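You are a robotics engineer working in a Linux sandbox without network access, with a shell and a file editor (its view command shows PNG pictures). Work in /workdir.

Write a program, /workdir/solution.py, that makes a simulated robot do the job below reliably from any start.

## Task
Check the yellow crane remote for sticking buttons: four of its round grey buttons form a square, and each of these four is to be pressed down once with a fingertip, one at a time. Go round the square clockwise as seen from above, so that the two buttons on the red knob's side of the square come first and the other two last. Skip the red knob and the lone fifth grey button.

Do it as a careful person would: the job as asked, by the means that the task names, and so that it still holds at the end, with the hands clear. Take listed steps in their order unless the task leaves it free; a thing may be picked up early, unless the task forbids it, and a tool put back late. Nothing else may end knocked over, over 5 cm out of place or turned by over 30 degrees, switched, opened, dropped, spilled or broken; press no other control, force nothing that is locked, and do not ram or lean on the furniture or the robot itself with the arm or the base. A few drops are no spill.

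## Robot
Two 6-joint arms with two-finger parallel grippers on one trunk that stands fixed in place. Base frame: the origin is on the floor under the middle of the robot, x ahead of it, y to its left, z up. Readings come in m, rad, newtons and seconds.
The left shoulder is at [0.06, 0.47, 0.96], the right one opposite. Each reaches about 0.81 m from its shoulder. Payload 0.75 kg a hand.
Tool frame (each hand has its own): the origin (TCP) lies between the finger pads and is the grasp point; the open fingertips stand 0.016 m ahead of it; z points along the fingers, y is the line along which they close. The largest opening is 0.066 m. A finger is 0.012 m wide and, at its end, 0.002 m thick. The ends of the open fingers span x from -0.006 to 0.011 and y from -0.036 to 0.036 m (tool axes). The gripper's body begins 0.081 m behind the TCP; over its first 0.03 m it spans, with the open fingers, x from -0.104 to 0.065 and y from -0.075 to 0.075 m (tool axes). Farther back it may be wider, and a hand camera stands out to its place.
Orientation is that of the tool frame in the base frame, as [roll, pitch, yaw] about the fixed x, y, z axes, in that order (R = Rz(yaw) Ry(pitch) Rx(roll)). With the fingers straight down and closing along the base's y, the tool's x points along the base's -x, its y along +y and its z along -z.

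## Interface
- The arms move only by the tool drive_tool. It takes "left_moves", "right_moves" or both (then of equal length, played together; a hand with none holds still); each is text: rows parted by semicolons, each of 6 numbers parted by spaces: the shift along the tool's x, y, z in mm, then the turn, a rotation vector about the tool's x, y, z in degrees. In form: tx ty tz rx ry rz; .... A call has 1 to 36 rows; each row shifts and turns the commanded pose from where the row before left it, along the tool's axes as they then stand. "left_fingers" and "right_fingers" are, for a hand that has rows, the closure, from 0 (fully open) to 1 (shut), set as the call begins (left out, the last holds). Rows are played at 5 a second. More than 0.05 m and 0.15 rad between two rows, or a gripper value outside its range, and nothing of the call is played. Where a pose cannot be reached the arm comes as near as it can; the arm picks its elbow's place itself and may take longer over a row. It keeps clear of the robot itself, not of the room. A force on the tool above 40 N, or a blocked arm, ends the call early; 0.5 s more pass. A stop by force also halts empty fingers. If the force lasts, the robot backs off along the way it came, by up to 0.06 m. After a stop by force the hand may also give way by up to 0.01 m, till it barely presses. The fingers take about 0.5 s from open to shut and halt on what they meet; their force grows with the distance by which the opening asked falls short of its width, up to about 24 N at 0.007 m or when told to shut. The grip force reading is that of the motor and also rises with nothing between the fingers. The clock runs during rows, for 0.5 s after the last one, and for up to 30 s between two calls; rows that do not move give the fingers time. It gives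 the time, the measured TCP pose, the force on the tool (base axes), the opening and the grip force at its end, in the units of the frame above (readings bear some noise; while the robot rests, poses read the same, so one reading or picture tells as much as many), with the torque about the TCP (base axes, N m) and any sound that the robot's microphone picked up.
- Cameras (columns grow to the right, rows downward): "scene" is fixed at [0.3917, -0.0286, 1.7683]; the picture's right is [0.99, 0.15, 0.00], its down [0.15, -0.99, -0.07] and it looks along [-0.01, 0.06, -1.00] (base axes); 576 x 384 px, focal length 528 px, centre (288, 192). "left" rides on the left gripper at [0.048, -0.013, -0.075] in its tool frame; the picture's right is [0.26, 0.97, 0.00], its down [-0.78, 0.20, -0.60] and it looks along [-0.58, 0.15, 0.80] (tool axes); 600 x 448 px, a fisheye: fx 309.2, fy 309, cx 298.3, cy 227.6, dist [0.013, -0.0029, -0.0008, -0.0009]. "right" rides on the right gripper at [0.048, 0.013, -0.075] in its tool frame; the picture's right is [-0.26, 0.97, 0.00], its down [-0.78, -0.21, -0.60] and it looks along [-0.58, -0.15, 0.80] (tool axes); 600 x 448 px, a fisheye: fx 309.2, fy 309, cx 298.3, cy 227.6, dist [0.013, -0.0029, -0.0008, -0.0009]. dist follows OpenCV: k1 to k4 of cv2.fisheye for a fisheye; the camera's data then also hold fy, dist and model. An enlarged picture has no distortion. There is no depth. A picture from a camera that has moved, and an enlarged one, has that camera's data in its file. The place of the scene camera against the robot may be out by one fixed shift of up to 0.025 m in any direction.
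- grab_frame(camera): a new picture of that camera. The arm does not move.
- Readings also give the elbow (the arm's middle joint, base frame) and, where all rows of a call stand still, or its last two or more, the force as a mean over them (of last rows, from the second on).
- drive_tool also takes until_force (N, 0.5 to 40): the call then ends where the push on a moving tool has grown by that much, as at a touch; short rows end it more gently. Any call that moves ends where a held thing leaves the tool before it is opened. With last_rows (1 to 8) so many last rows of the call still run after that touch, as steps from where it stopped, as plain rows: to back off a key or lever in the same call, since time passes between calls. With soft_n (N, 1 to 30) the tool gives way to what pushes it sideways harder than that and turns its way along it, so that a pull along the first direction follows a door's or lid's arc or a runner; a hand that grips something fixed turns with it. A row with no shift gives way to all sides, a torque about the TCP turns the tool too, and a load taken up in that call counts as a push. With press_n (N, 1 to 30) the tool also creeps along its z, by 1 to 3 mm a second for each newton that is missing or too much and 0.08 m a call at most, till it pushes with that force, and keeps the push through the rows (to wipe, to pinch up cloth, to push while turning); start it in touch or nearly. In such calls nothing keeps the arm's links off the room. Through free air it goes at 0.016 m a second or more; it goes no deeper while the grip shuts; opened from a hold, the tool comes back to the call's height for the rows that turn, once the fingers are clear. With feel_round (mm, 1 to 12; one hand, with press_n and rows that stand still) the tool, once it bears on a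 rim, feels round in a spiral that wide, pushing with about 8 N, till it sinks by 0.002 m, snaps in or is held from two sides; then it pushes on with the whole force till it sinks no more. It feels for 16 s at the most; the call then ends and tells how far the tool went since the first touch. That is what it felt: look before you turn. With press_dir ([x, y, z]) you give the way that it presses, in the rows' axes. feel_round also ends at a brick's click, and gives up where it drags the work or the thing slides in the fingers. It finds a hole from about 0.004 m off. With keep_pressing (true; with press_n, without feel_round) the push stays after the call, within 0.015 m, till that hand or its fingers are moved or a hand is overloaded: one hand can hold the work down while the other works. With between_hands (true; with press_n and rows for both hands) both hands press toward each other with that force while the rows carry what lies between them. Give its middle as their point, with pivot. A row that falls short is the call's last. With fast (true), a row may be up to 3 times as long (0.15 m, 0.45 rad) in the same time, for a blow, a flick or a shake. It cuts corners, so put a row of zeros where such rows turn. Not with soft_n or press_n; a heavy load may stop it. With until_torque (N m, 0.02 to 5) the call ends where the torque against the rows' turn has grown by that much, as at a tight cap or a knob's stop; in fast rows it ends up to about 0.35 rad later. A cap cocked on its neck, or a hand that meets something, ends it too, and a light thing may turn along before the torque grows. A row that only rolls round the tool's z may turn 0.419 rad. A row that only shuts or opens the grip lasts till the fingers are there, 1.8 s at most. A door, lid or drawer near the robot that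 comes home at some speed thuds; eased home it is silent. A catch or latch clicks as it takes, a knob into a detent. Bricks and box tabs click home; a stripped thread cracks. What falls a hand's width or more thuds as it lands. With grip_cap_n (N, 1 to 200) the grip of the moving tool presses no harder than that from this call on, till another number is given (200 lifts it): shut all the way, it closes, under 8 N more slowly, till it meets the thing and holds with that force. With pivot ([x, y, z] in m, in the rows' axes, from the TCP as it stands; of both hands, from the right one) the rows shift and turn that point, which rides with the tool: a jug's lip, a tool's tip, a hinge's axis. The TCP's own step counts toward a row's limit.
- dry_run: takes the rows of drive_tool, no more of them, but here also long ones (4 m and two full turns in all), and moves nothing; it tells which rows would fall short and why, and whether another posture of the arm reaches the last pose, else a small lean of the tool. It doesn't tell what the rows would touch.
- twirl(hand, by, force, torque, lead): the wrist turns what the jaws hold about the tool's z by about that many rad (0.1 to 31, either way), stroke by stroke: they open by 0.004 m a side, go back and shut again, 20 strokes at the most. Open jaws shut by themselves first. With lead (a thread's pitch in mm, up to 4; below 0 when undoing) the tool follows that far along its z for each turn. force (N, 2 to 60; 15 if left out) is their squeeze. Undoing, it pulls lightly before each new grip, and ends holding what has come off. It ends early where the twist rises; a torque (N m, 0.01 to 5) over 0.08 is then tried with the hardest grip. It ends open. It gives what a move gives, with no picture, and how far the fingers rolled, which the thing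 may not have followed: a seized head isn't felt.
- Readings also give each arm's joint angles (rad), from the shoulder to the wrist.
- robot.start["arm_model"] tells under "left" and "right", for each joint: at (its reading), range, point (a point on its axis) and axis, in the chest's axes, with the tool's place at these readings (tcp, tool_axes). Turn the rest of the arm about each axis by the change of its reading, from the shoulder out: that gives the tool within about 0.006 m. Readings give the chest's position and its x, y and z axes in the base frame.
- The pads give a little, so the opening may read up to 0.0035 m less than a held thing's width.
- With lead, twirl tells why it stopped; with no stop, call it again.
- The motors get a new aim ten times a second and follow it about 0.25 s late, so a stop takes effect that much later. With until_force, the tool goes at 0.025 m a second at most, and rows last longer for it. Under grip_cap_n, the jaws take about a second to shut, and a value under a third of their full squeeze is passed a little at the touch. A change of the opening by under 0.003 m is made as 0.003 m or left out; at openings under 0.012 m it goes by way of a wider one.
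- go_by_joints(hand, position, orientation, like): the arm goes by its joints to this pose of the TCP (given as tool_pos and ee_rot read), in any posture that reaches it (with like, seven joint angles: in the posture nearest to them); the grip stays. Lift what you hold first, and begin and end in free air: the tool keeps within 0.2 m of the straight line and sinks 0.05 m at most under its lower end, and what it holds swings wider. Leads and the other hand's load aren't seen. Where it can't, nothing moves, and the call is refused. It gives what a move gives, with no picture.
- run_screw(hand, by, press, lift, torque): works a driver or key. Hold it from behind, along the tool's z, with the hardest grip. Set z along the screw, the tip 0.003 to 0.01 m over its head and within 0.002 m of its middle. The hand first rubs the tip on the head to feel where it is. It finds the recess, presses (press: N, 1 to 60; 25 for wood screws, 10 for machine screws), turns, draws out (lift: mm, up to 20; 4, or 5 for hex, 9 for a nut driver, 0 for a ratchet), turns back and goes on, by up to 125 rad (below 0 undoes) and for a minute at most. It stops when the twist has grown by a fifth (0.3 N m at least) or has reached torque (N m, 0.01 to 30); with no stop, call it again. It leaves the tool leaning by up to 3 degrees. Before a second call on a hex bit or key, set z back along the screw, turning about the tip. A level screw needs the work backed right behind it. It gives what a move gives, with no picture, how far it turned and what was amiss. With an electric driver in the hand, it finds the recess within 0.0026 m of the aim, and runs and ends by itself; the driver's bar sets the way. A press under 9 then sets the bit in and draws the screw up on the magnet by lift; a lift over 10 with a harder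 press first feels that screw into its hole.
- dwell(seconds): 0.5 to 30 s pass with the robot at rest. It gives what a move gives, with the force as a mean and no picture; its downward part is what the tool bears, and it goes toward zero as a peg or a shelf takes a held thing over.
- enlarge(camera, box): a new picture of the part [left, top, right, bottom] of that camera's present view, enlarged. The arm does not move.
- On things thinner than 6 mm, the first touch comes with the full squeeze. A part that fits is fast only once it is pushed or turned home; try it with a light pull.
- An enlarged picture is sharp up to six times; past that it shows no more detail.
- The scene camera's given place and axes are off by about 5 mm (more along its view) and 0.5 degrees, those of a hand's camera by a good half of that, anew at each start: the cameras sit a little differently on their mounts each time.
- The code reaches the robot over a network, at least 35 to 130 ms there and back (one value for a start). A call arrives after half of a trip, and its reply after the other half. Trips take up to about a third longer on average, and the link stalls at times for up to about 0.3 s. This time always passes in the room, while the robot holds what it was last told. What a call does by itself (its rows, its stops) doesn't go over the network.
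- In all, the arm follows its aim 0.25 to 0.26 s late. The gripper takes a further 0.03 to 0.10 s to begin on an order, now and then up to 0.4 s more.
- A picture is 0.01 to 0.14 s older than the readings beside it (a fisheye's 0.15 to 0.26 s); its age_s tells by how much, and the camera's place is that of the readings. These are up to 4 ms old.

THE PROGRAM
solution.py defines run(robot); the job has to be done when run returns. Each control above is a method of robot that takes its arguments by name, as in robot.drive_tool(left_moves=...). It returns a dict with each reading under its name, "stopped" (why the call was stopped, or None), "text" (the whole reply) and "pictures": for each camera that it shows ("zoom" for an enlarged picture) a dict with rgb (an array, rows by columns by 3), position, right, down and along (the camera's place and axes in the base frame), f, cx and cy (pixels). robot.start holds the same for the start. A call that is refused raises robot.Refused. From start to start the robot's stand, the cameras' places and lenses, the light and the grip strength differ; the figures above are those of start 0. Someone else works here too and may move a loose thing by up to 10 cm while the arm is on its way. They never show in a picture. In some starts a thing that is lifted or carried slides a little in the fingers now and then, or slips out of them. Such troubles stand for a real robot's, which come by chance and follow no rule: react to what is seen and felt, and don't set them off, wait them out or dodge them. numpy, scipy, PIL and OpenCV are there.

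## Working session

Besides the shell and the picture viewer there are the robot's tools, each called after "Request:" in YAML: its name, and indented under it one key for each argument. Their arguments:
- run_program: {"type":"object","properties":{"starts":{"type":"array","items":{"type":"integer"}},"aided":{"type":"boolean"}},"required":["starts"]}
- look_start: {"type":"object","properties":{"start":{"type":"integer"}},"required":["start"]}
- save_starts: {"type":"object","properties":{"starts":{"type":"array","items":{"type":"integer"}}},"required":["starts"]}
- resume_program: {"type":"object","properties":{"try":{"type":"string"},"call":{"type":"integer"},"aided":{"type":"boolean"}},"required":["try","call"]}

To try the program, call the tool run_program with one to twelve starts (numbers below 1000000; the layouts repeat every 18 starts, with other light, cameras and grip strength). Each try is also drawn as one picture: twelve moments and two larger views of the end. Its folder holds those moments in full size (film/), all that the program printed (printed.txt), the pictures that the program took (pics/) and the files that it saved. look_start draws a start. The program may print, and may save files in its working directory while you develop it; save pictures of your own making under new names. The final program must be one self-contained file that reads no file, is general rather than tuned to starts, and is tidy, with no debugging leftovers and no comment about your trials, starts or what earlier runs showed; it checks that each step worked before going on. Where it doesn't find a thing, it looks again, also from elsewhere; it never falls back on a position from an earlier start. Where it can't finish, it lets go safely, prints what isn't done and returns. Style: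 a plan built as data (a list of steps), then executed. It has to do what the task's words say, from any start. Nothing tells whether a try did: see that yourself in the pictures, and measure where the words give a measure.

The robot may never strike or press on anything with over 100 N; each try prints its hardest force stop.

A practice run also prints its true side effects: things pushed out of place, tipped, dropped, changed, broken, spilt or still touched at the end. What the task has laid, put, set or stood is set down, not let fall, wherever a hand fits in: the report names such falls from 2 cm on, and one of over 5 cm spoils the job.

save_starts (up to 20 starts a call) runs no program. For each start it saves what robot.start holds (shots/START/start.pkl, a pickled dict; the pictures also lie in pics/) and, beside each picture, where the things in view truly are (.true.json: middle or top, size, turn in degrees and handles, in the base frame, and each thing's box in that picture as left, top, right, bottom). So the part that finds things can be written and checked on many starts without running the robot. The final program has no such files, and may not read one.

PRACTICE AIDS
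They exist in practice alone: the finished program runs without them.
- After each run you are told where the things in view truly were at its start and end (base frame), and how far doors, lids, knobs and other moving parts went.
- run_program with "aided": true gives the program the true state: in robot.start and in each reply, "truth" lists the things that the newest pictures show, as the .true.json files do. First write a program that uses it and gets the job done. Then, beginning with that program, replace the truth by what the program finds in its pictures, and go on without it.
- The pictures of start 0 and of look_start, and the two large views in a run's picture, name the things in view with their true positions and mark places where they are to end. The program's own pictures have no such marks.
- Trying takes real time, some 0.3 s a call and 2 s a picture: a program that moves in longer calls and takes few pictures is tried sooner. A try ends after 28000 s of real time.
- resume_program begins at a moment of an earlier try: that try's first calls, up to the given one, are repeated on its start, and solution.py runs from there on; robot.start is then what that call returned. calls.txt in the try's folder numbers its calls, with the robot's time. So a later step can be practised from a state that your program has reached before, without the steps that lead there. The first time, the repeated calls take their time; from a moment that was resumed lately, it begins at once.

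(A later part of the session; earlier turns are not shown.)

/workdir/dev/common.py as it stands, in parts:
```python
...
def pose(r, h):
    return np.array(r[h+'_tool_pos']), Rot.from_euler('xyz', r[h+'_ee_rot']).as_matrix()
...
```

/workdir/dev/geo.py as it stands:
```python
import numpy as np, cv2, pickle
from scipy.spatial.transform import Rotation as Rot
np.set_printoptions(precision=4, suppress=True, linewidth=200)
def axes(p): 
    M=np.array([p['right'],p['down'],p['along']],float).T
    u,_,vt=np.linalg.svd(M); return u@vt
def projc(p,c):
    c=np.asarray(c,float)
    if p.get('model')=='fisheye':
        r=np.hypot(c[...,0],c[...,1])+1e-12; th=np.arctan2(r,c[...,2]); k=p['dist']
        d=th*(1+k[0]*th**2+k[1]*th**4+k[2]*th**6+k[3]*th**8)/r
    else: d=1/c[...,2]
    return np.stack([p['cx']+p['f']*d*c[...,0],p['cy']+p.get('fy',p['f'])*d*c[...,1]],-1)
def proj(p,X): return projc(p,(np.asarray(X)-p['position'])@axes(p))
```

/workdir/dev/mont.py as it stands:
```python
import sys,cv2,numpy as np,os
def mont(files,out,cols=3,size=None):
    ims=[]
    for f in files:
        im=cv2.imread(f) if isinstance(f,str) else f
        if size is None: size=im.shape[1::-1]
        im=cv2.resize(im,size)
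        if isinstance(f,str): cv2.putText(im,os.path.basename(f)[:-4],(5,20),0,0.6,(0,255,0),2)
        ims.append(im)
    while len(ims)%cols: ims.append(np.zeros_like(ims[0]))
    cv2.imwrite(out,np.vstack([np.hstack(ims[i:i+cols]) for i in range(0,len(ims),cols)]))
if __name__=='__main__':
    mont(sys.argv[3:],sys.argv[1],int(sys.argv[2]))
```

Request:
run_program:
  starts: [0]
  aided: true

```text
start 0: the program ran to its end; ended at 76 s after 66 calls; force stops 0; side effects: none; picture: runs/004_start0/film.png
truly, at the start (base frame, m): crane remote up button middle [0.491, -0.015, 0.971], slid to -0.0 (shut 0.0, open 0.004); crane remote down button middle [0.477, 0.011, 0.971], slid to -0.0 (shut 0.0, open 0.004); crane remote right button middle [0.517, 0.032, 0.971], slid to -0.0 (shut 0.0, open 0.004); crane remote left button middle [0.531, 0.006, 0.971], slid to -0.0 (shut 0.0, open 0.004); crane remote horn button middle [0.564, 0.04, 0.971], slid to -0.0 (shut 0.0, open 0.004); crane remote stop switch middle [0.444, -0.024, 0.979], turned to -0.0 degrees (shut 0.0, open 60.0); thread tape middle [0.48, 0.105, 0.939], turned 150.0 degrees; paper towel middle [0.449, 0.267, 0.934], its own corners [[0.482, 0.23, 0.934], [0.475, 0.309, 0.934], [0.416, 0.304, 0.934], [0.423, 0.225, 0.934]], 100% lying open; M16 x 30 hex bolt middle [0.5, -0.08, 0.95], turned 90.0 degrees; crane remote middle [0.51, 0.012, 0.955], turned -152.0 degrees; beam clamp middle [0.484, -0.232, 0.955], turned 131.0 degrees; adjustable spanner middle [0.526, 0.3, 0.944], turned 100.0 degrees; green screwdriver middle [0.665, 0.239, 0.945], turned 6.0 degrees; gas hose middle [0.574, -0.177, 0.938]; steel rod middle [0.63, 0.159, 0.934], turned -180.0 degrees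; grey screwdriver middle [0.606, 0.341, 0.944], turned 80.0 degrees
truly, at the end (base frame, m): crane remote up button middle [0.491, -0.015, 0.971], slid to -0.0 (shut 0.0, open 0.004); crane remote down button middle [0.477, 0.011, 0.971], slid to -0.0 (shut 0.0, open 0.004); crane remote right button middle [0.517, 0.032, 0.971], slid to -0.0 (shut 0.0, open 0.004); crane remote left button middle [0.531, 0.006, 0.971], slid to -0.0 (shut 0.0, open 0.004); crane remote horn button middle [0.564, 0.04, 0.971], slid to -0.0 (shut 0.0, open 0.004); crane remote stop switch middle [0.444, -0.024, 0.979], turned to -0.0 degrees (shut 0.0, open 60.0); crane remote middle [0.51, 0.012, 0.955], turned -152.0 degrees; thread tape middle [0.48, 0.105, 0.939], turned 150.0 degrees; M16 x 30 hex bolt middle [0.5, -0.08, 0.95], turned 90.0 degrees; steel rod middle [0.64, 0.139, 0.934], turned 180.0 degrees; steel rod middle [0.63, 0.159, 0.934], turned -180.0 degrees; cable tie middle [0.697, 0.114, 0.932], turned -180.0 degrees; sealant tube middle [0.676, -0.026, 0.951], turned 168.0 degrees; green screwdriver middle [0.665, 0.239, 0.945], turned 6.0 degrees; paper towel middle [0.449, 0.267, 0.934], its own corners [[0.482, 0.23, 0.934], [0.475, 0.309, 0.934], [0.416, 0.304, 0.934], [0.423, 0.225, 0.934]], 100% lying open; gas hose middle [0.574, -0.177, 0.938]
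truly, parts that move: crane remote up button slides from 0 (shut) to 4 (open) mm: -0 at the start, -0 to -0 on the way, -0 at the end; crane remote down button slides from 0 (shut) to 4 (open) mm: -0 at the start, -0 to -0 on the way, -0 at the end; crane remote right button slides from 0 (shut) to 4 (open) mm: -0 at the start, -0 to -0 on the way, -0 at the end; crane remote left button slides from 0 (shut) to 4 (open) mm: -0 at the start, -0 to -0 on the way, -0 at the end; crane remote horn button slides from 0 (shut) to 4 (open) mm: -0 at the start, -0 to -0 on the way, -0 at the end; crane remote stop switch turns from 0 (shut) to 60 (open) degrees: -0 at the start, -0 to -0 on the way, -0 at the end
rr [ 1.0722 -0.0302 -0.5343] F [2.9, -2.8, 3.2] [3.11, -2.6, 3.51]
[0, 0.003, 0] t 42.0 cmd [0.5025 0.013  1.0222] err mm [ 0.1722 -2.4302 -7.1343] rot [0.65 0.67 0.1 ] F [12.1, -14.2, 6.9] stop None []
   dwell t 43.6 err [ 0.0722 -2.2302 -7.6343] F [12.8, -12.6, 5.1] [12.31, -13.28, 6.43]
   dwell t 45.1 err [-0.1278 -1.8302 -8.0343] F [10.9, -11.2, 4.8] [10.85, -11.7, 5.31]
   dwell t 46.7 err [-0.2278 -1.7302 -8.1343] F [9.3, -9.2, 4.6] [9.57, -10.24, 4.25]
[0, -0.003, 0] t 47.5 cmd [0.5025 0.01   1.0222] err mm [ 0.0722  0.7698 -6.9343] rot [0.57 0.59 0.1 ] F [-12.5, 13.9, -7.9] stop None []
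   dwell t 49.1 err [ 0.4722  0.5698 -5.6343] F [-11.9, 11.8, -6.6] [-13.07, 14.11, -7.97]
   dwell t 50.6 err [ 0.4722  0.3698 -5.1343] F [-10.1, 11.6, -6.8] [-11.33, 12.41, -6.68]
   dwell t 52.2 err [ 0.4722  0.2698 -4.7343] F [-8.9, 9.5, -5.4] [-9.48, 10.49, -5.79]
[-0.014, 0.026, 0] t 53.4 cmd [0.4885 0.036  1.0222] err mm [  0.6722  -1.6302 -18.0343] rot [1.35 1.35 0.1 ] F [18.2, -19.0, 3.9] stop None []
   dwell t 55.0 err [  0.2722  -1.1302 -17.9343] F [17.0, -18.3, 4.1] [17.63, -18.73, 4.05]
   dwell t 56.5 err [  0.2722  -1.0302 -17.7343] F [15.2, -16.2, 2.8] [15.73, -17.38, 3.18]
   dwell t 58.1 err [  0.2722  -0.8302 -17.4343] F [14.0, -13.8, 3.1] [14.55, -15.66, 2.36]
[0.04, 0.021, 0] t 59.7 cmd [0.5285 0.057  1.0222] err mm [-2.0278  0.7698  0.7657] rot [-0.07  0.1   0.09] F [-18.6, 15.9, -7.5] stop None []
   dwell t 61.3 err [-1.8278  0.5698  0.9657] F [-18.6, 15.0, -7.1] [-18.73, 15.04, -7.26]
   dwell t 62.8 err [-1.5278  0.4698  1.1657] F [-15.8, 13.5, -5.4] [-17.1, 13.44, -6.33]
   dwell t 64.4 err [-1.3278  0.3698  0.9657] F [-14.6, 11.9, -3.9] [-15.15, 12.1, -5.26]
[0, 0, 0.02] t 65.6 cmd [0.5285 0.057  1.0422] err mm [-1.7278  0.7698 -0.7343] rot [ 0.09  0.19 -0.05] F [-18.3, 14.7, -9.2] stop None []
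   dwell t 67.2 err [-1.5278  0.7698 -0.3343] F [-16.2, 14.1, -6.6] [-17.5, 14.33, -8.36]
   dwell t 68.7 err [-1.3278  0.2698  0.0657] F [-14.2, 11.2, -5.8] [-14.92, 12.51, -6.8]
   dwell t 70.3 err [-1.2278  0.2698  0.2657] F [-12.8, 9.6, -6.5] [-13.17, 11.02, -6.01]
[0, 0, -0.02] t 71.5 cmd [0.5285 0.057  1.0222] err mm [0.0722 0.1698 5.0657] rot [-0.2  -0.09  0.13] F [5.0, -5.5, 8.4] stop None []
   dwell t 73.1 err [0.1722 0.1698 4.2657] F [3.0, -3.7, 6.3] [5.08, -4.04, 6.99]
   dwell t 74.6 err [-0.0278  0.2698  3.4657] F [2.9, -1.2, 5.6] [3.8, -3.07, 5.73]
   dwell t 76.2 err [-0.1278  0.2698  2.9657] F [3.0, -1.8, 5.2] [2.6, -1.83, 5.1]
```

```bash
cd /workdir; cat runs/004_start0/printed.txt | cut -c1-150 | head -48; ls runs/004_start0/pics; python3 dev/mont.py dev/a.png 3 $(ls runs/004_start0/pics/*_left.png | sed -n '2,4p;11,13p')
```

```text
over t 2.5 cmd [0.4817 0.0316 1.1122] err mm [-1.2285  1.2506  0.5657] rot [0.31 0.53 0.23] F [-17.5, 17.4, -10.8] stop None []
view t 3.5 cmd [0.4817 0.0316 1.0522] err mm [  2.1715  -1.9494 -17.5343] rot [1.4  1.46 0.13] F [19.5, -19.3, 5.7] stop None []
   dwell t 5.0 err [  1.6715  -1.5494 -17.0343] F [18.5, -17.4, 6.3] [19.52, -19.0, 6.12]
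   dwell t 6.6 err [  1.2715  -1.5494 -16.8343] F [17.3, -16.6, 3.9] [17.43, -17.47, 5.18]
   dwell t 8.2 err [  1.1715  -1.5494 -16.6343] F [15.2, -14.2, 4.2] [15.99, -15.71, 4.43]
   dwell t 9.7 err [  0.9715  -1.4494 -16.3343] F [14.8, -13.3, 3.6] [15.04, -14.49, 3.6]
shut t 11.8 cmd [0.4817 0.0316 1.0522] err mm [  0.9715  -1.5494 -16.0343] rot [1.09 1.29 0.12] F [13.4, -13.7, 2.7] stop None []
hover t 12.8 cmd [0.5025 0.01   1.0222] err mm [-3.2278  2.1698  1.5657] rot [0.31 0.53 0.12] F [-17.2, 17.4, -5.7] stop None []
   dwell t 14.3 err [-2.2278  1.3698  2.1657] F [-16.0, 16.3, -4.6] [-16.64, 17.18, -5.45]
   dwell t 15.9 err [-2.0278  1.1698  2.4657] F [-14.4, 14.5, -3.7] [-14.52, 14.9, -4.2]
   dwell t 17.4 err [-1.8278  0.9698  2.5657] F [-11.6, 12.7, -2.8] [-12.61, 13.03, -3.67]
   dwell t 19.0 err [-1.6278  0.7698  2.8657] F [-11.1, 11.5, -1.7] [-11.4, 11.45, -2.7]
[0, 0, 0.005] t 19.8 cmd [0.5025 0.01   1.0272] err mm [-1.3278  0.1698  2.2657] rot [-0.17  0.2   0.11] F [-19.7, 19.2, -9.0] stop None []
   dwell t 21.4 err [-1.2278  0.1698  2.5657] F [-17.5, 17.8, -7.7] [-18.09, 18.46, -8.48]
   dwell t 23.0 err [-1.1278  0.0698  2.7657] F [-13.8, 15.1, -7.0] [-16.11, 16.18, -6.81]
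   dwell t 24.5 err [-1.0278  0.1698  2.6657] F [-12.7, 13.4, -5.1] [-14.35, 14.07, -5.75]
[0, 0, -0.005] t 25.4 cmd [0.5025 0.01   1.0222] err mm [-0.1278 -0.6302  7.5657] rot [-0.41 -0.04  0.1 ] F [2.2, -3.2, 6.4] stop None []
   dwell t 26.9 err [-0.0278 -0.5302  6.8657] F [1.6, -1.5, 5.7] [1.83, -1.92, 6.1]
   dwell t 28.5 err [-0.1278 -0.8302  6.4657] F [-1.0, -1.0, 4.4] [0.46, -0.66, 5.06]
   dwell t 30.1 err [-0.1278 -0.7302  5.8657] F [-1.5, 1.6, 4.2] [-0.71, 0.23, 4.53]
[0.003, 0, 0] t 30.9 cmd [0.5055 0.01   1.0222] err mm [-1.9278 -0.3302  1.8657] rot [-0.01  0.29  0.14] F [-19.0, 17.9, -7.8] stop None []
   dwell t 32.4 err [-1.6278 -0.3302  2.0657] F [-16.7, 15.5, -5.5] [-17.9, 17.43, -6.67]
   dwell t 34.0 err [-1.4278 -0.4302  2.2657] F [-14.4, 15.0, -5.8] [-15.63, 15.11, -5.65]
   dwell t 35.7 err [-1.4278 -0.5302  2.1657] F [-14.3, 12.6, -3.3] [-13.53, 13.4, -4.62]
[-0.003, 0, 0] t 36.5 cmd [0.5025 0.01   1.0222] err mm [ 1.5722 -0.5302  2.0657] rot [-0.2   0.23  0.07] F [7.3, -6.4, 5.5] stop None []
   dwell t 38.1 err [ 1.3722 -0.3302  0.1657] F [3.8, -4.2, 4.8] [6.37, -6.14, 6.7]
   dwell t 39.6 err [ 1.3722 -0.3302 -0.1343] F [1.6, -1.4, 2.9] [3.2, -2.15, 3.66]
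   dwell t 41.2 err [ 1.0722 -0.0302 -0.5343] F [2.9, -2.8, 3.2] [3.11, -2.6, 3.51]
[0, 0.003, 0] t 42.0 cmd [0.5025 0.013  1.0222] err mm [ 0.1722 -2.4302 -7.1343] rot [0.65 0.67 0.1 ] F [12.1, -14.2, 6.9] stop None []
   dwell t 43.6 err [ 0.0722 -2.2302 -7.6343] F [12.8, -12.6, 5.1] [12.31, -13.28, 6.43]
   dwell t 45.1 err [-0.1278 -1.8302 -8.0343] F [10.9, -11.2, 4.8] [10.85, -11.7, 5.31]
   dwell t 46.7 err [-0.2278 -1.7302 -8.1343] F [9.3, -9.2, 4.6] [9.57, -10.24, 4.25]
[0, -0.003, 0] t 47.5 cmd [0.5025 0.01   1.0222] err mm [ 0.0722  0.7698 -6.9343] rot [0.57 0.59 0.1 ] F [-12.5, 13.9, -7.9] stop None []
   dwell t 49.1 err [ 0.4722  0.5698 -5.6343] F [-11.9, 11.8, -6.6] [-13.07, 14.11, -7.97]
   dwell t 50.6 err [ 0.4722  0.3698 -5.1343] F [-10.1, 11.6, -6.8] [-11.33, 12.41, -6.68]
   dwell t 52.2 err [ 0.4722  0.2698 -4.7343] F [-8.9, 9.5, -5.4] [-9.48, 10.49, -5.79]
[-0.014, 0.026, 0] t 53.4 cmd [0.4885 0.036  1.0222] err mm [  0.6722  -1.6302 -18.0343] rot [1.35 1.35 0.1 ] F [18.2, -19.0, 3.9] stop None []
   dwell t 55.0 err [  0.2722  -1.1302 -17.9343] F [17.0, -18.3, 4.1] [17.63, -18.73, 4.05]
   dwell t 56.5 err [  0.2722  -1.0302 -17.7343] F [15.2, -16.2, 2.8] [15.73, -17.38, 3.18]
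   dwell t 58.1 err [  0.2722  -0.8302 -17.4343] F [14.0, -13.8, 3.1] [14.55, -15.66, 2.36]
[0.04, 0.021, 0] t 59.7 cmd [0.5285 0.057  1.0222] err mm [-2.0278  0.7698  0.7657] rot [-0.07  0.1   0.09] F [-18.6, 15.9, -7.5] stop None []
   dwell t 61.3 err [-1.8278  0.5698  0.9657] F [-18.6, 15.0, -7.1] [-18.73, 15.04, -7.26]
   dwell t 62.8 err [-1.5278  0.4698  1.1657] F [-15.8, 13.5, -5.4] [-17.1, 13.44, -6.33]
   dwell t 64.4 err [-1.3278  0.3698  0.9657] F [-14.6, 11.9, -3.9] [-15.15, 12.1, -5.26]
[0, 0, 0.02] t 65.6 cmd [0.5285 0.057  1.0422] err mm [-1.7278  0.7698 -0.7343] rot [ 0.09  0.19 -0.05] F [-18.3, 14.7, -9.2] stop None []
   dwell t 67.2 err [-1.5278  0.7698 -0.3343] F [-16.2, 14.1, -6.6] [-17.5, 14.33, -8.36]
   dwell t 68.7 err [-1.3278  0.2698  0.0657] F [-14.2, 11.2, -5.8] [-14.92, 12.51, -6.8]
   dwell t 70.3 err [-1.2278  0.2698  0.2657] F [-12.8, 9.6, -6.5] [-13.17, 11.02, -6.01]
000_left.json
000_left.png
000_right.json
000_right.png
000_scene.json
000_scene.png
001_zoom.json
001_zoom.png
009_left.json
009_left.png
012_left.json
012_left.png
019_left.json
019_left.png
025_left.json
025_left.png
031_left.json
031_left.png
037_left.json
037_left.png
043_left.json
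043_left.png
049_left.json
049_left.png
055_left.json
055_left.png
061_left.json
061_left.png
067_left.json
067_left.png
073_left.json
073_left.png
079_left.json
079_left.png
```

View /workdir/dev/a.png

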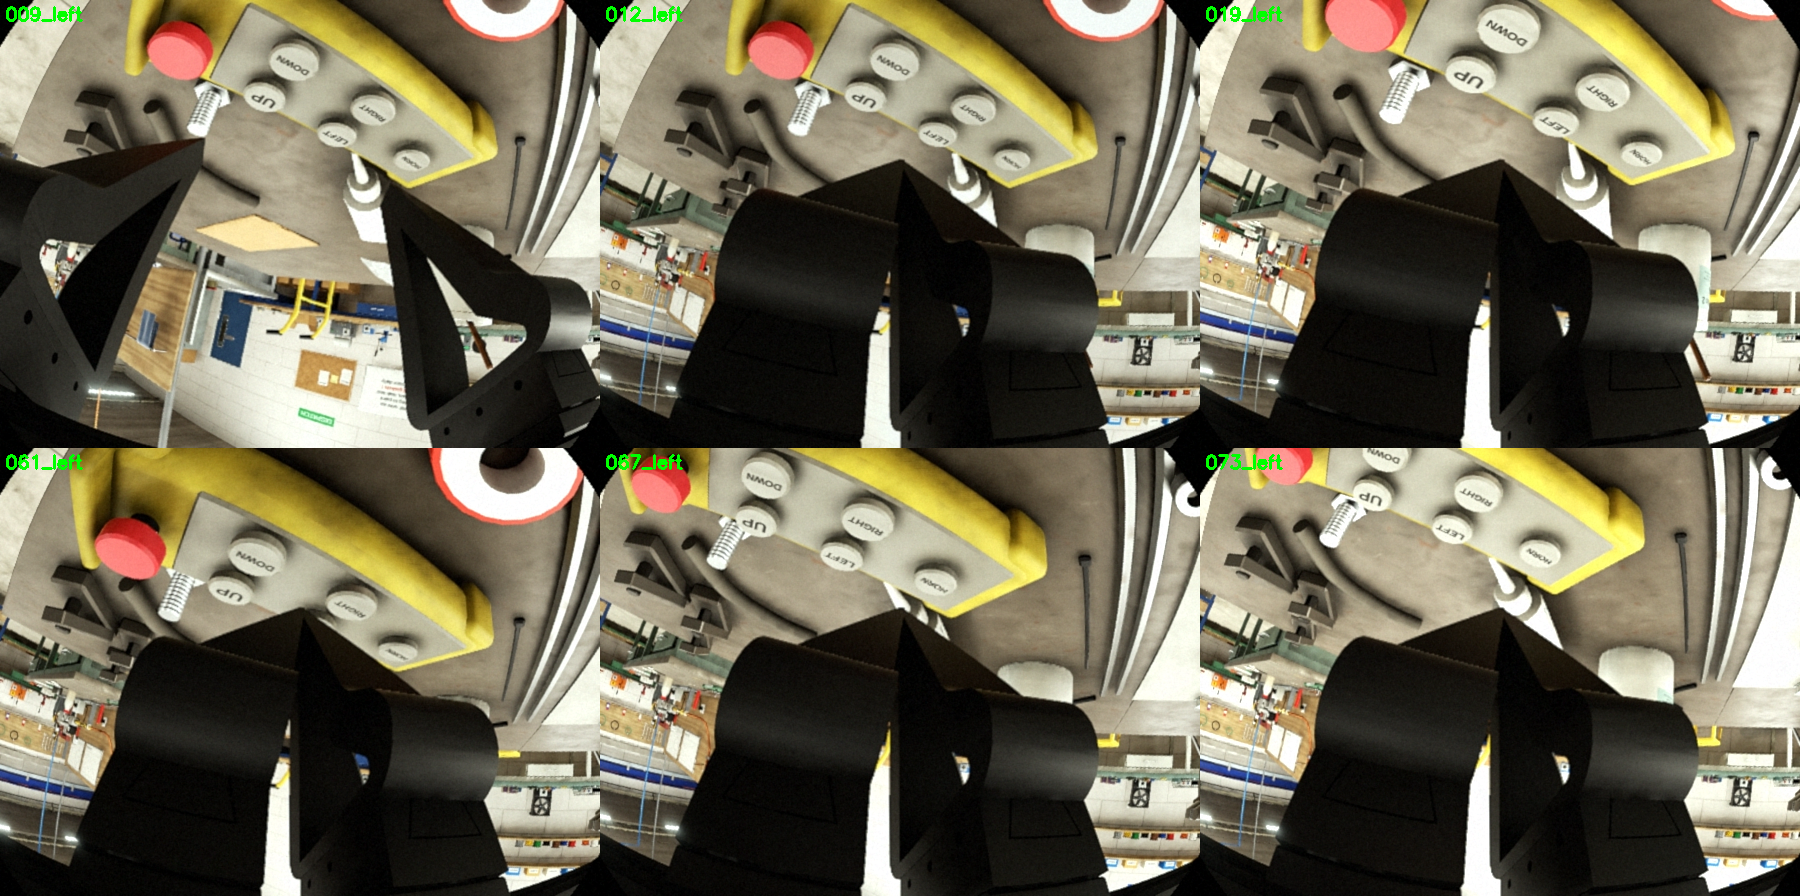

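```bash
cd /workdir; cat >> dev/geo.py <<'EOF'
from scipy.optimize import least_squares
def fk(m,q,chest=np.array([0,0,0.96])):
    R=np.array(m['tool_axes'],float).T; p=np.array(m['tcp'],float)
    for i in range(6,-1,-1):
        ax=np.array(m['axis'][i],float)
        if not ax.any(): continue
        Q=Rot.from_rotvec(ax/np.linalg.norm(ax)*(q[i]-m['at'][i])).as_matrix(); o=np.array(m['point'][i])
        p=o+Q@(p-o); R=Q@R
    return p+chest,R
def ik(m,p,R,q0):
    def f(q):
        a,B=fk(m,q); return np.r_[(a-p)*5,Rot.from_matrix(B@R.T).as_rotvec(),q[2]]
    return least_squares(f,q0).x
EOF
cat > dev/o3.py <<'EOF'
import sys; sys.path.insert(0,'dev')
from geo import *
L=pickle.load(open(sys.argv[1],'rb'))
m=L[0][1]['arm_model']['left']
last=None
for tag,r in L:
    if 'cmd' in r:
        q=np.array(r['left_joint angles']); qc=ik(m,*r['cmd'],q)
        p,R=fk(m,q)
        if tag!='dwell' or len(sys.argv)>2: print('%-20s'%tag,'dq cmd',((qc-last)*1000).round()[[0,1,3,4,5,6]] if last is not None else '', 'err mrad',((q-qc)*1000).round()[[0,1,3,4,5,6]],'fkerr',((p-r['left_tool_pos'])*1000).round(1),q[3],r['left_force'])
        last=qc
EOF
python3 dev/o3.py runs/004_start0/log.pkl; python3 dev/o3.py runs/002_start0/log.pkl
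```

```text
over                 dq cmd  err mrad [ 0.  0. -6.  0. 16.  3.] fkerr [-0.2  0.2 -0.2] 0.744 [-17.5, 17.4, -10.8]
view                 dq cmd [  -0.  -52.  290.    0. -238.    0.] err mrad [  0.  37. -13.   2.  13.   3.] fkerr [-0.4 -0.5 -0.8] 1.026 [19.5, -19.3, 5.7]
shut                 dq cmd [-0. -0.  0.  0. -0. -0.] err mrad [ 0. 28. -2.  2.  6.  3.] fkerr [-0.  -0.  -0.6] 1.037 [13.4, -13.7, 2.7]
hover                dq cmd [  -0.  133. -124.    0.   -9.   -0.] err mrad [  1. -11.   8.   2.  11.   3.] fkerr [-0.  -0.3  0.9] 0.923 [-17.2, 17.4, -5.7]
[0, 0, 0.005]        dq cmd [  0.   1. -19.  -0.  18.  -0.] err mrad [ 0. -7.  2.  2.  2.  3.] fkerr [0.3 0.4 1. ] 0.899 [-19.7, 19.2, -9.0]
[0, 0, -0.005]       dq cmd [ -0.  -1.  19.   0. -18.   0.] err mrad [  0.  -2. -20.   2.  16.   3.] fkerr [-0.   0.2  0.2] 0.895 [2.2, -3.2, 6.4]
[0.003, 0, 0]        dq cmd [ -4.  10. -18.   3.   8.  -5.] err mrad [ 2. -3. -0.  2.  7.  6.] fkerr [-0.2 -0.  -0.4] 0.897 [-19.0, 17.9, -7.8]
[-0.003, 0, 0]       dq cmd [  4. -10.  18.  -3.  -8.   5.] err mrad [ -2.   8. -21.   5.  14.  -1.] fkerr [-0.4 -0.2 -0. ] 0.894 [7.3, -6.4, 5.5]
[0, 0.003, 0]        dq cmd [ -4. -11.  18.   3.  -8.  -5.] err mrad [  4.  19. -16.  -3.  12.   6.] fkerr [-0.6 -0.2  0.3] 0.918 [12.1, -14.2, 6.9]
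[0, -0.003, 0]       dq cmd [  4.  11. -18.  -3.   8.   5.] err mrad [-2.  8.  3.  0.  4.  1.] fkerr [0.4 0.5 0.1] 0.918 [-12.5, 13.9, -7.9]
[-0.014, 0.026, 0]   dq cmd [ -16. -126.  214.   12.  -87.  -21.] err mrad [ 2. 31. -5. -3.  8.  4.] fkerr [-0.4  0.1  0. ] 1.124 [18.2, -19.0, 3.9]
[0.04, 0.021, 0]     dq cmd [ -85.   64. -107.   61.   47. -104.] err mrad [  1. -10.  13.  -1.  -4.   6.] fkerr [0.  0.1 0.3] 1.035 [-18.6, 15.9, -7.5]
[0, 0, 0.02]         dq cmd [ -0.   3. -72.  -3.  69.   6.] err mrad [-1. -6. 12.  2. -2. -0.] fkerr [ 0.3  0.5 -0.4] 0.962 [-18.3, 14.7, -9.2]
[0, 0, -0.02]        dq cmd [  0.  -3.  72.   3. -69.  -6.] err mrad [ -1.  -3. -10.  -1.  10.   6.] fkerr [ 0.1  0.4 -0.4] 1.012 [5.0, -5.5, 8.4]
view                 dq cmd  err mrad [ 0. -2. -2. -2. 16.  3.] fkerr [-0.3  0.4 -0. ] 0.681 [-17.1, 17.1, -12.4]
view2                dq cmd [  -0.   34.  267.    0. -301.    0.] err mrad [  0. -13.  -4.   0.   8.   1.] fkerr [-0.1 -0.1  0.3] 0.946 [4.2, -3.3, 8.0]
roll45               dq cmd [   0.   -3.   73.   -1.  -69. -785.] err mrad [ -0.  -2. -13.  -2.   9.   5.] fkerr [0.1 0.2 0.1] 1.009 [4.2, -4.7, 6.4]
roll90               dq cmd [   0.   -0.    1.   -0.   -1. -785.] err mrad [-0. -2. -7.  3.  6. -2.] fkerr [0.  0.  0.5] 1.016 [6.8, -6.6, 6.3]
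roll0                dq cmd [  -0.    1.   -2.    1.    2. 1570.] err mrad [ 0. -1. -4. -5.  4.  3.] fkerr [ 0.1  0.4 -0.4] 1.018 [-4.3, 3.3, 1.4]
roll-45              dq cmd [ -0.  -0.   0.   1.  -0. 785.] err mrad [ 0. -1. -3. -1. -1. -6.] fkerr [0.1 0.3 0.6] 1.019 [-6.0, 6.2, -0.8]
roll-90              dq cmd [ -0.  -0.   1.   0.  -1. 785.] err mrad [ 1.  2. -4.  1.  7. -5.] fkerr [ 0.   0.2 -1. ] 1.018 [1.8, -2.4, 5.5]
view                 dq cmd [  -0.  -31. -338.   -0.  369.    0.] err mrad [ 1. 24. 14.  1. -6. -3.] fkerr [-0.  -0.1 -0.1] 0.698 [-3.7, 4.2, -9.3]
```

View /workdir/runs/004_start0/pics/001_zoom.png

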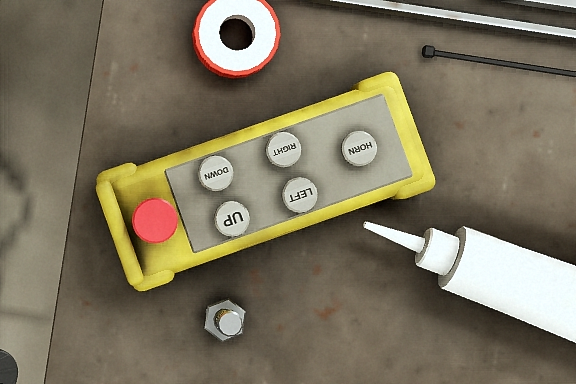

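```bash
cd /workdir; cat runs/004_start0/pics/001_zoom.json; python3 -c "
import pickle
L=pickle.load(open('runs/004_start0/log.pkl','rb'))
print(L[1][1]['pictures']['zoom']['rgb'].shape, L[1][1]['text'])
for t in L[-1][1]['truth'][:3]: print(t)
"
```

```text
{"position": [0.3917, -0.0286, 1.7683], "right": [0.9889, 0.1484, 0.0], "down": [0.1481, -0.9868, -0.0656], "along": [-0.0097, 0.0649, -0.9978], "f": 1266.0, "cx": 103.2, "cy": 141.6, "age_s": 0.101}(384, 576, 3) 2.40 times; it has an f, cx and cy of its own
{'name': 'crane remote up button', 'centre': [0.491, -0.015, 0.971], 'handles': [[0.491, -0.015, 0.974]], 'moves': 'slides', 'axis': [0.0, 0.0, -1.0], 'now': -0.0, 'shut_open': [0.0, 0.004]}
{'name': 'crane remote down button', 'centre': [0.477, 0.011, 0.971], 'handles': [[0.477, 0.011, 0.974]], 'moves': 'slides', 'axis': [0.0, 0.0, -1.0], 'now': -0.0, 'shut_open': [0.0, 0.004]}
{'name': 'crane remote right button', 'centre': [0.517, 0.032, 0.971], 'handles': [[0.517, 0.032, 0.974]], 'moves': 'slides', 'axis': [0.0, 0.0, -1.0], 'now': -0.0, 'shut_open': [0.0, 0.004]}
```

```bash
cd /workdir; cat > dev/vis.py <<'EOF'
from collections import namedtuple

import cv2
import numpy as np
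from scipy.spatial.transform import Rotation

UP = np.array([0.0, 0.0, 1.0])

# The remote's shape (m) in its own frame: the origin is the middle of the square at the height
# of the button tops, x points away from the red knob and z up.
BUTTONS = np.array([[-0.0225, -0.015, 0], [-0.0225, 0.015, 0], [0.0225, 0.015, 0],
                    [0.0225, -0.015, 0], [0.0675, 0, 0]])
BUTTON_RADIUS = 0.011
KNOB = np.array([-0.0675, 0.0, 0.008])
KNOB_RADIUS = 0.014
KNOB_HEIGHT = 0.008
PLATE_X = (-0.052, 0.094)
PLATE_Y = 0.0275
PLATE_Z = -0.009
PLATE_HEIGHT = 0.001

LIGHT, YELLOW, RED = range(3)


class Pose(namedtuple("Pose", "R p")):
    """A frame's axes and origin in its parent frame."""

    def __call__(self, points):
        return np.asarray(points) @ self.R.T + self.p

    def __matmul__(self, other):
        return Pose(self.R @ other.R, self(other.p))

    def inverse(self):
        return Pose(self.R.T, -self.p @ self.R)


def turn(vector):
    return Rotation.from_rotvec(vector).as_matrix()


def unit(vectors):
    return vectors / np.linalg.norm(vectors, axis=-1, keepdims=True)


def ring(count):
    angles = np.arange(count) * 2 * np.pi / count
    return np.c_[np.cos(angles), np.sin(angles), np.zeros(count)]


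class View:
    """A picture with its camera, as maps of lightness, yellowness and redness."""

    def __init__(self, picture):
        axes = np.array([picture["right"], picture["down"], picture["along"]], float).T
        self.camera = Pose(Rotation.from_matrix(axes).as_matrix(), np.array(picture["position"], float))
        self.focal = np.array([picture["f"], picture.get("fy", picture["f"])])
        self.centre = np.array([picture["cx"], picture["cy"]]) - 0.5
        self.fisheye = picture.get("model") == "fisheye"
        self.bend = np.r_[1.0, picture["dist"]][::-1] if self.fisheye else None
        rgb = cv2.GaussianBlur(np.asarray(picture["rgb"], np.float32), (0, 0), 0.8)
        r, g, b = cv2.split(rgb)
        top = rgb.max(axis=2)
        self.maps = [np.log(r + g + 20), (np.minimum(r, g) - b) / (top + 15), (r - g) / (top + 15)]
        black = np.uint8(top < 0.27 * np.percentile(top, 90))
        black = cv2.morphologyEx(black, cv2.MORPH_OPEN, np.ones((7, 7)))
        self.clear = np.float32(cv2.dilate(black, np.ones((7, 7))) == 0)

    def project(self, points):
        """Pixels of points given in the camera's frame."""
        across = points[..., :2]
        if self.fisheye:
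            radius = np.linalg.norm(across, axis=-1) + 1e-12
            angle = np.arctan2(radius, points[..., 2])
            scale = angle * np.polyval(self.bend, angle ** 2) / radius
        else:
            scale = 1 / np.maximum(points[..., 2], 1e-6)
        return self.centre + self.focal * across * scale[..., None]

    def ray(self, pixels):
        """Unit directions, in the camera's frame, of pixels."""
        across = (np.asarray(pixels, float) - self.centre) / self.focal
        if self.fisheye:
            radius = np.linalg.norm(across, axis=-1, keepdims=True) + 1e-12
            angle = radius
            for _ in range(5):
                angle = radius / np.polyval(self.bend, angle ** 2)
            return np.concatenate([across / radius * np.sin(angle), np.cos(angle)], axis=-1)
        return unit(np.concatenate([across, np.ones_like(across[..., :1])], axis=-1))

    @staticmethod
    def sample(image, pixels):
        """The image's values at pixels; zero outside it."""
        flat = np.float32(pixels).reshape(-1, pixels.shape[-2], 2)
        return cv2.remap(image, flat, None, cv2.INTER_LINEAR).reshape(pixels.shape[:-1])

    def shows(self, pixels):
        """Which pixels lie in the picture and off the robot's black parts."""
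        return self.sample(self.clear, pixels) > 0.99


Outline = namedtuple("Outline", "points normals drop channel sign part")


def remote_outline():
    """Points on the rims of the buttons, the knob and the plate, with the colour step at each."""
    parts = []

    def add(points, normals, drop, channel, sign, part):
        parts.append((points, normals, *(np.full(len(points), v) for v in (drop, channel, sign, part))))

    for number, button in enumerate(BUTTONS):
        add(button + BUTTON_RADIUS * ring(40), ring(40), 0.0, LIGHT, -1, number)
    add(KNOB + KNOB_RADIUS * ring(40), ring(40), KNOB_HEIGHT, RED, -1, 5)
    corners = np.array([[PLATE_X[0], -PLATE_Y, PLATE_Z], [PLATE_X[1], -PLATE_Y, PLATE_Z],
                        [PLATE_X[1], PLATE_Y, PLATE_Z], [PLATE_X[0], PLATE_Y, PLATE_Z]])
    for start, end in zip(corners, np.roll(corners, -1, axis=0)):
        points = np.linspace(start, end, int(np.linalg.norm(end - start) / 0.003))[1:-1]
        normal = np.cross(unit(end - start), UP)
        add(points, np.tile(normal, (len(points), 1)), PLATE_HEIGHT, YELLOW, 1, 6)
    return Outline(*(np.concatenate(column) for column in zip(*parts)))


OUTLINE = remote_outline()
Fit = namedtuple("Fit", "pose share hits")


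def match_edges(view, pose, reach, skip=None):
    """Pair outline points with the colour steps that lie within reach pixels of them."""
    facing = np.sum(unit(pose.inverse().p - OUTLINE.points) * OUTLINE.normals, axis=1)
    points = OUTLINE.points - np.outer((facing > 0) * OUTLINE.drop, UP)
    pixels = view.project(pose(points))
    tangent = view.project(pose(points + 1e-4 * np.cross(UP, OUTLINE.normals))) - pixels
    normals = unit(np.c_[-tangent[:, 1], tangent[:, 0]])
    offsets = np.arange(-reach - 1, reach + 1.01, 0.5)
    lines = pixels[:, None] + offsets[None, :, None] * normals[:, None]
    profiles = np.choose(OUTLINE.channel[:, None], [view.sample(m, lines) for m in view.maps])
    visible = view.shows(lines)
    steps = (profiles[:, 4:] - profiles[:, :-4]) * OUTLINE.sign[:, None] * (visible[:, 4:] & visible[:, :-4])
    offsets = offsets[2:-2]
    best = np.argmax(steps * np.exp(-0.5 * (offsets / reach) ** 2), axis=1)
    rows = np.arange(len(points))
    before, peak, after = (steps[rows, np.clip(best + k, 0, len(offsets) - 1)] for k in (-1, 0, 1))
    fraction = np.clip(0.5 * (after - before) / np.maximum(2 * peak - before - after, 1e-6), -1, 1)
    found = pixels + (offsets[best] + 0.5 * fraction)[:, None] * normals
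    # A button's near rim shows two steps, so only the rest of it is used.
    usable = visible[:, visible.shape[1] // 2] & (OUTLINE.part != skip)
    usable &= (OUTLINE.channel != LIGHT) | (facing < 0.15)
    return points, normals, found, usable, usable & (peak > 0.04)


def refine(view, guess, tilt_doubt, reaches=(12, 8, 6, 4, 3, 2, 2), skip=None):
    """Fit the remote's pose in the camera's frame to the picture's edges."""
    def moved(change):
        return guess @ Pose(turn(change[:3]), change[3:])

    stiffness = 1 / np.array([tilt_doubt, tilt_doubt, 0.1, 0.02, 0.02, 0.02]) ** 2
    change = np.zeros(6)
    for reach in reaches:
        points, normals, found, usable, strong = match_edges(view, moved(change), reach, skip)

        def misses(change):
            return np.sum((view.project(moved(change)(points)) - found) * normals, axis=1)

        for _ in range(4):
            miss = misses(change)
            slopes = np.array([(misses(change + 1e-6 * e) - miss) / 1e-6 for e in np.eye(6)])
            weighted = slopes * strong / (1 + (miss / (0.3 * reach)) ** 2) / reach
            change = change - np.linalg.solve(weighted @ slopes.T + np.diag(stiffness),
                                              weighted @ miss + stiffness * change)
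    hit = strong & (np.abs(misses(change)) < 1.2)
    return Fit(moved(change), hit.sum() / max(usable.sum(), 1), np.bincount(OUTLINE.part[hit], minlength=7))


def colour_score(view, rotations, origins):
    """How well candidate poses put light buttons on a grey plate inside a yellow rim."""
    def values(channel, points):
        pixels = view.project(np.einsum("nij,kj->nki", rotations, points) + origins[:, None])
        return view.sample(view.maps[channel], pixels), view.shows(pixels)

    def contrast(channel, high, low, limit):
        (a, a_seen), (b, b_seen) = values(channel, high), values(channel, low)
        return np.mean(np.clip(a - b, -limit, limit) * (a_seen & b_seen), axis=1) / limit

    rim, out = (v[OUTLINE.part == 6][::2] for v in OUTLINE[:2])
    discs, spokes = np.repeat(BUTTONS, 10, axis=0), np.tile(ring(10), (5, 1)) * BUTTON_RADIUS
    return (contrast(YELLOW, rim + 0.004 * out, rim - 0.006 * out, 0.3)
            + contrast(LIGHT, discs + 0.7 * spokes, discs + 1.3 * spokes, 0.3))


def search(view, to_level, tilt_doubt):
    """Find the remote anywhere in the picture, starting from each red blob as its knob."""
    count, labels, stats, centres = cv2.connectedComponentsWithStats(np.uint8(view.maps[RED] > 0.38))
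    candidates = []
    for blob in 1 + np.argsort(-stats[1:, cv2.CC_STAT_AREA])[:8]:
        if stats[blob, cv2.CC_STAT_AREA] < 60:
            break
        rays = view.ray(np.argwhere(labels == blob)[:, ::-1])
        distance = 0.5 * KNOB_RADIUS / np.sqrt(np.linalg.eigvalsh(np.cov(rays.T))[-1])
        yaws, scales = (g.ravel() for g in np.meshgrid(np.radians(np.arange(0, 360, 2.5)),
                                                       np.geomspace(0.8, 1.25, 15)))
        rotations = to_level @ turn(np.outer(yaws, UP))
        origins = np.outer(scales * distance, rays.mean(axis=0)) - rotations @ (KNOB - UP * KNOB_HEIGHT / 2)
        scores = colour_score(view, rotations, origins)
        candidates += [(scores[k], Pose(rotations[k], origins[k])) for k in np.argsort(-scores)[:6]]
    candidates.sort(key=lambda c: -c[0])
    fits = [refine(view, pose, tilt_doubt) for _, pose in candidates[:6]]
    return max(fits, key=lambda fit: fit.hits.sum(), default=None)
EOF
cat > dev/t1.py <<'EOF'
import sys,pickle,json,time; sys.path.insert(0,'dev')
import vis; from vis import *; from mont import mont
np.set_printoptions(precision=4, suppress=True, linewidth=200)
def draw(pic,v,fit,sc=1,skip=None):
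    im=cv2.resize(np.ascontiguousarray(pic['rgb'][:,:,::-1]),None,fx=sc,fy=sc,interpolation=cv2.INTER_CUBIC)
    if fit is None: return im
    pts,n,found,us,st=match_edges(v,fit.pose,2,skip)
    px=v.project(fit.pose(pts)); hit=st&(np.abs(((px-found)*n).sum(1))<1.2)
    for q,u,h in zip(px,us,hit):
        if np.abs(q).max()<2000: cv2.circle(im,np.int32(((q+0.5)*sc-0.5)*16),16,(0,200,0) if h else (0,0,255) if u else (255,100,0),-1,16,4)
    return im
if __name__=='__main__':
  ims=[]
  for f in sys.argv[1:]:
    for tag,r in pickle.load(open(f,'rb')):
      for cam,p in r.get('pictures',{}).items():
        if cam=='right' or (tag=='start' and cam=='left'): continue
        v=View(p); t=time.time(); fit=search(v,v.camera.R.T,0.08 if v.fisheye else 0.01)
        if fit is None: print(cam,None); continue
        W=v.camera@fit.pose
        print(cam,round(fit.share,2),fit.hits,W.p,np.degrees(Rotation.from_matrix(W.R).as_euler('xyz')).round(1),round(time.time()-t,2))
        if cam=='left': ims.append(draw(p,v,fit)[:260])
  mont(ims,'dev/a.png',3)
EOF
python3 dev/t1.py runs/002_start0/log.pkl runs/004_start0/log.pkl
```

```text
scene 0.97 [ 40  40  40  40  32  30 122] [0.4835 0.0109 0.9802] [ 0.  -0.3 27.8] 0.2
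left None
left 0.3 [ 6 10  0  9 10 19 27] [ 0.5805 -0.4813  1.0289] [   1.3   -3.6 -108.3] 0.23
scene 0.72 [40 18  8 18 22 32 87] [0.4826 0.0108 0.9846] [-0.  -0.2 27.9] 0.12
left 0.44 [ 5  4 23  6 23  5 46] [0.5075 0.0123 0.9652] [ 1.  -1.1 26.6] 0.22
left 0.77 [ 6  0  0  6  0 36 28] [ 0.2566 -0.3709  0.9829] [ 0.5 -1.6 85.3] 0.27
left 0.56 [21 23 23 15 10  2 47] [0.5088 0.0119 0.9645] [ 1.6 -2.3 25.7] 0.28
left 0.35 [ 7  5 12 17  2  3 42] [ 0.5298 -0.0109  0.9224] [-1.9 -0.1 24.6] 0.29
left 0.72 [ 9 27  0  0  0 32 40] [0.508  0.0132 0.9675] [ 2.1 -0.3 26. ] 0.28
scene 0.97 [ 40  40  40  40  32  30 122] [0.4835 0.0109 0.9802] [ 0.  -0.3 27.8] 0.17
zoom 0.86 [35 36 36 40 31 33 95] [0.4829 0.0106 0.9819] [ 0.2 -0.4 27.9] 0.16
left 0.59 [22 14 11 17  6  4 89] [0.5082 0.0105 0.9628] [ 2.7 -3.5 27.1] 0.3
left 0.56 [16 14  9 15  6  5 92] [0.5084 0.0103 0.9627] [ 2.3 -3.5 27.2] 0.3
left 0.56 [20 23 21 14 10  1 49] [0.5084 0.0119 0.9648] [ 1.5 -2.3 25.8] 0.28
left 0.6 [18 25 24 17 12  1 49] [0.5085 0.0123 0.9648] [ 1.4 -2.3 25.8] 0.28
left 0.62 [17 25 22 18 15  1 52] [0.5087 0.0122 0.9648] [ 1.3 -2.3 25.8] 0.28
left 0.58 [19 23 24 16 14  1 45] [0.5085 0.0122 0.9646] [ 1.4 -2.2 25.6] 0.29
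left 0.54 [16 24 24  9 11  1 48] [0.5084 0.0121 0.965 ] [ 1.3 -2.2 25.6] 0.28
left 0.53 [21 22 23 13  9  2 47] [0.5083 0.0115 0.9648] [ 1.7 -2.2 25.5] 0.28
left 0.54 [18 22 23 13 12  1 48] [0.5083 0.0117 0.9648] [ 1.4 -2.2 25.7] 0.29
left 0.54 [20 13  8  0  2  3 75] [0.5077 0.0083 0.9631] [ 3.6 -3.3 27.6] 0.27
left 0.43 [ 1  6  4  6  3 11 84] [0.5064 0.014  0.9665] [ 3.7  0.2 24.6] 0.29
left 0.48 [15 18  7  5  2  3 62] [0.5049 0.0144 0.9648] [ 2.6 -2.  25.2] 0.22
left 0.43 [ 9  4  3  3  2  2 88] [0.5048 0.0122 0.9645] [ 3.3 -2.5 26.5] 0.22
```

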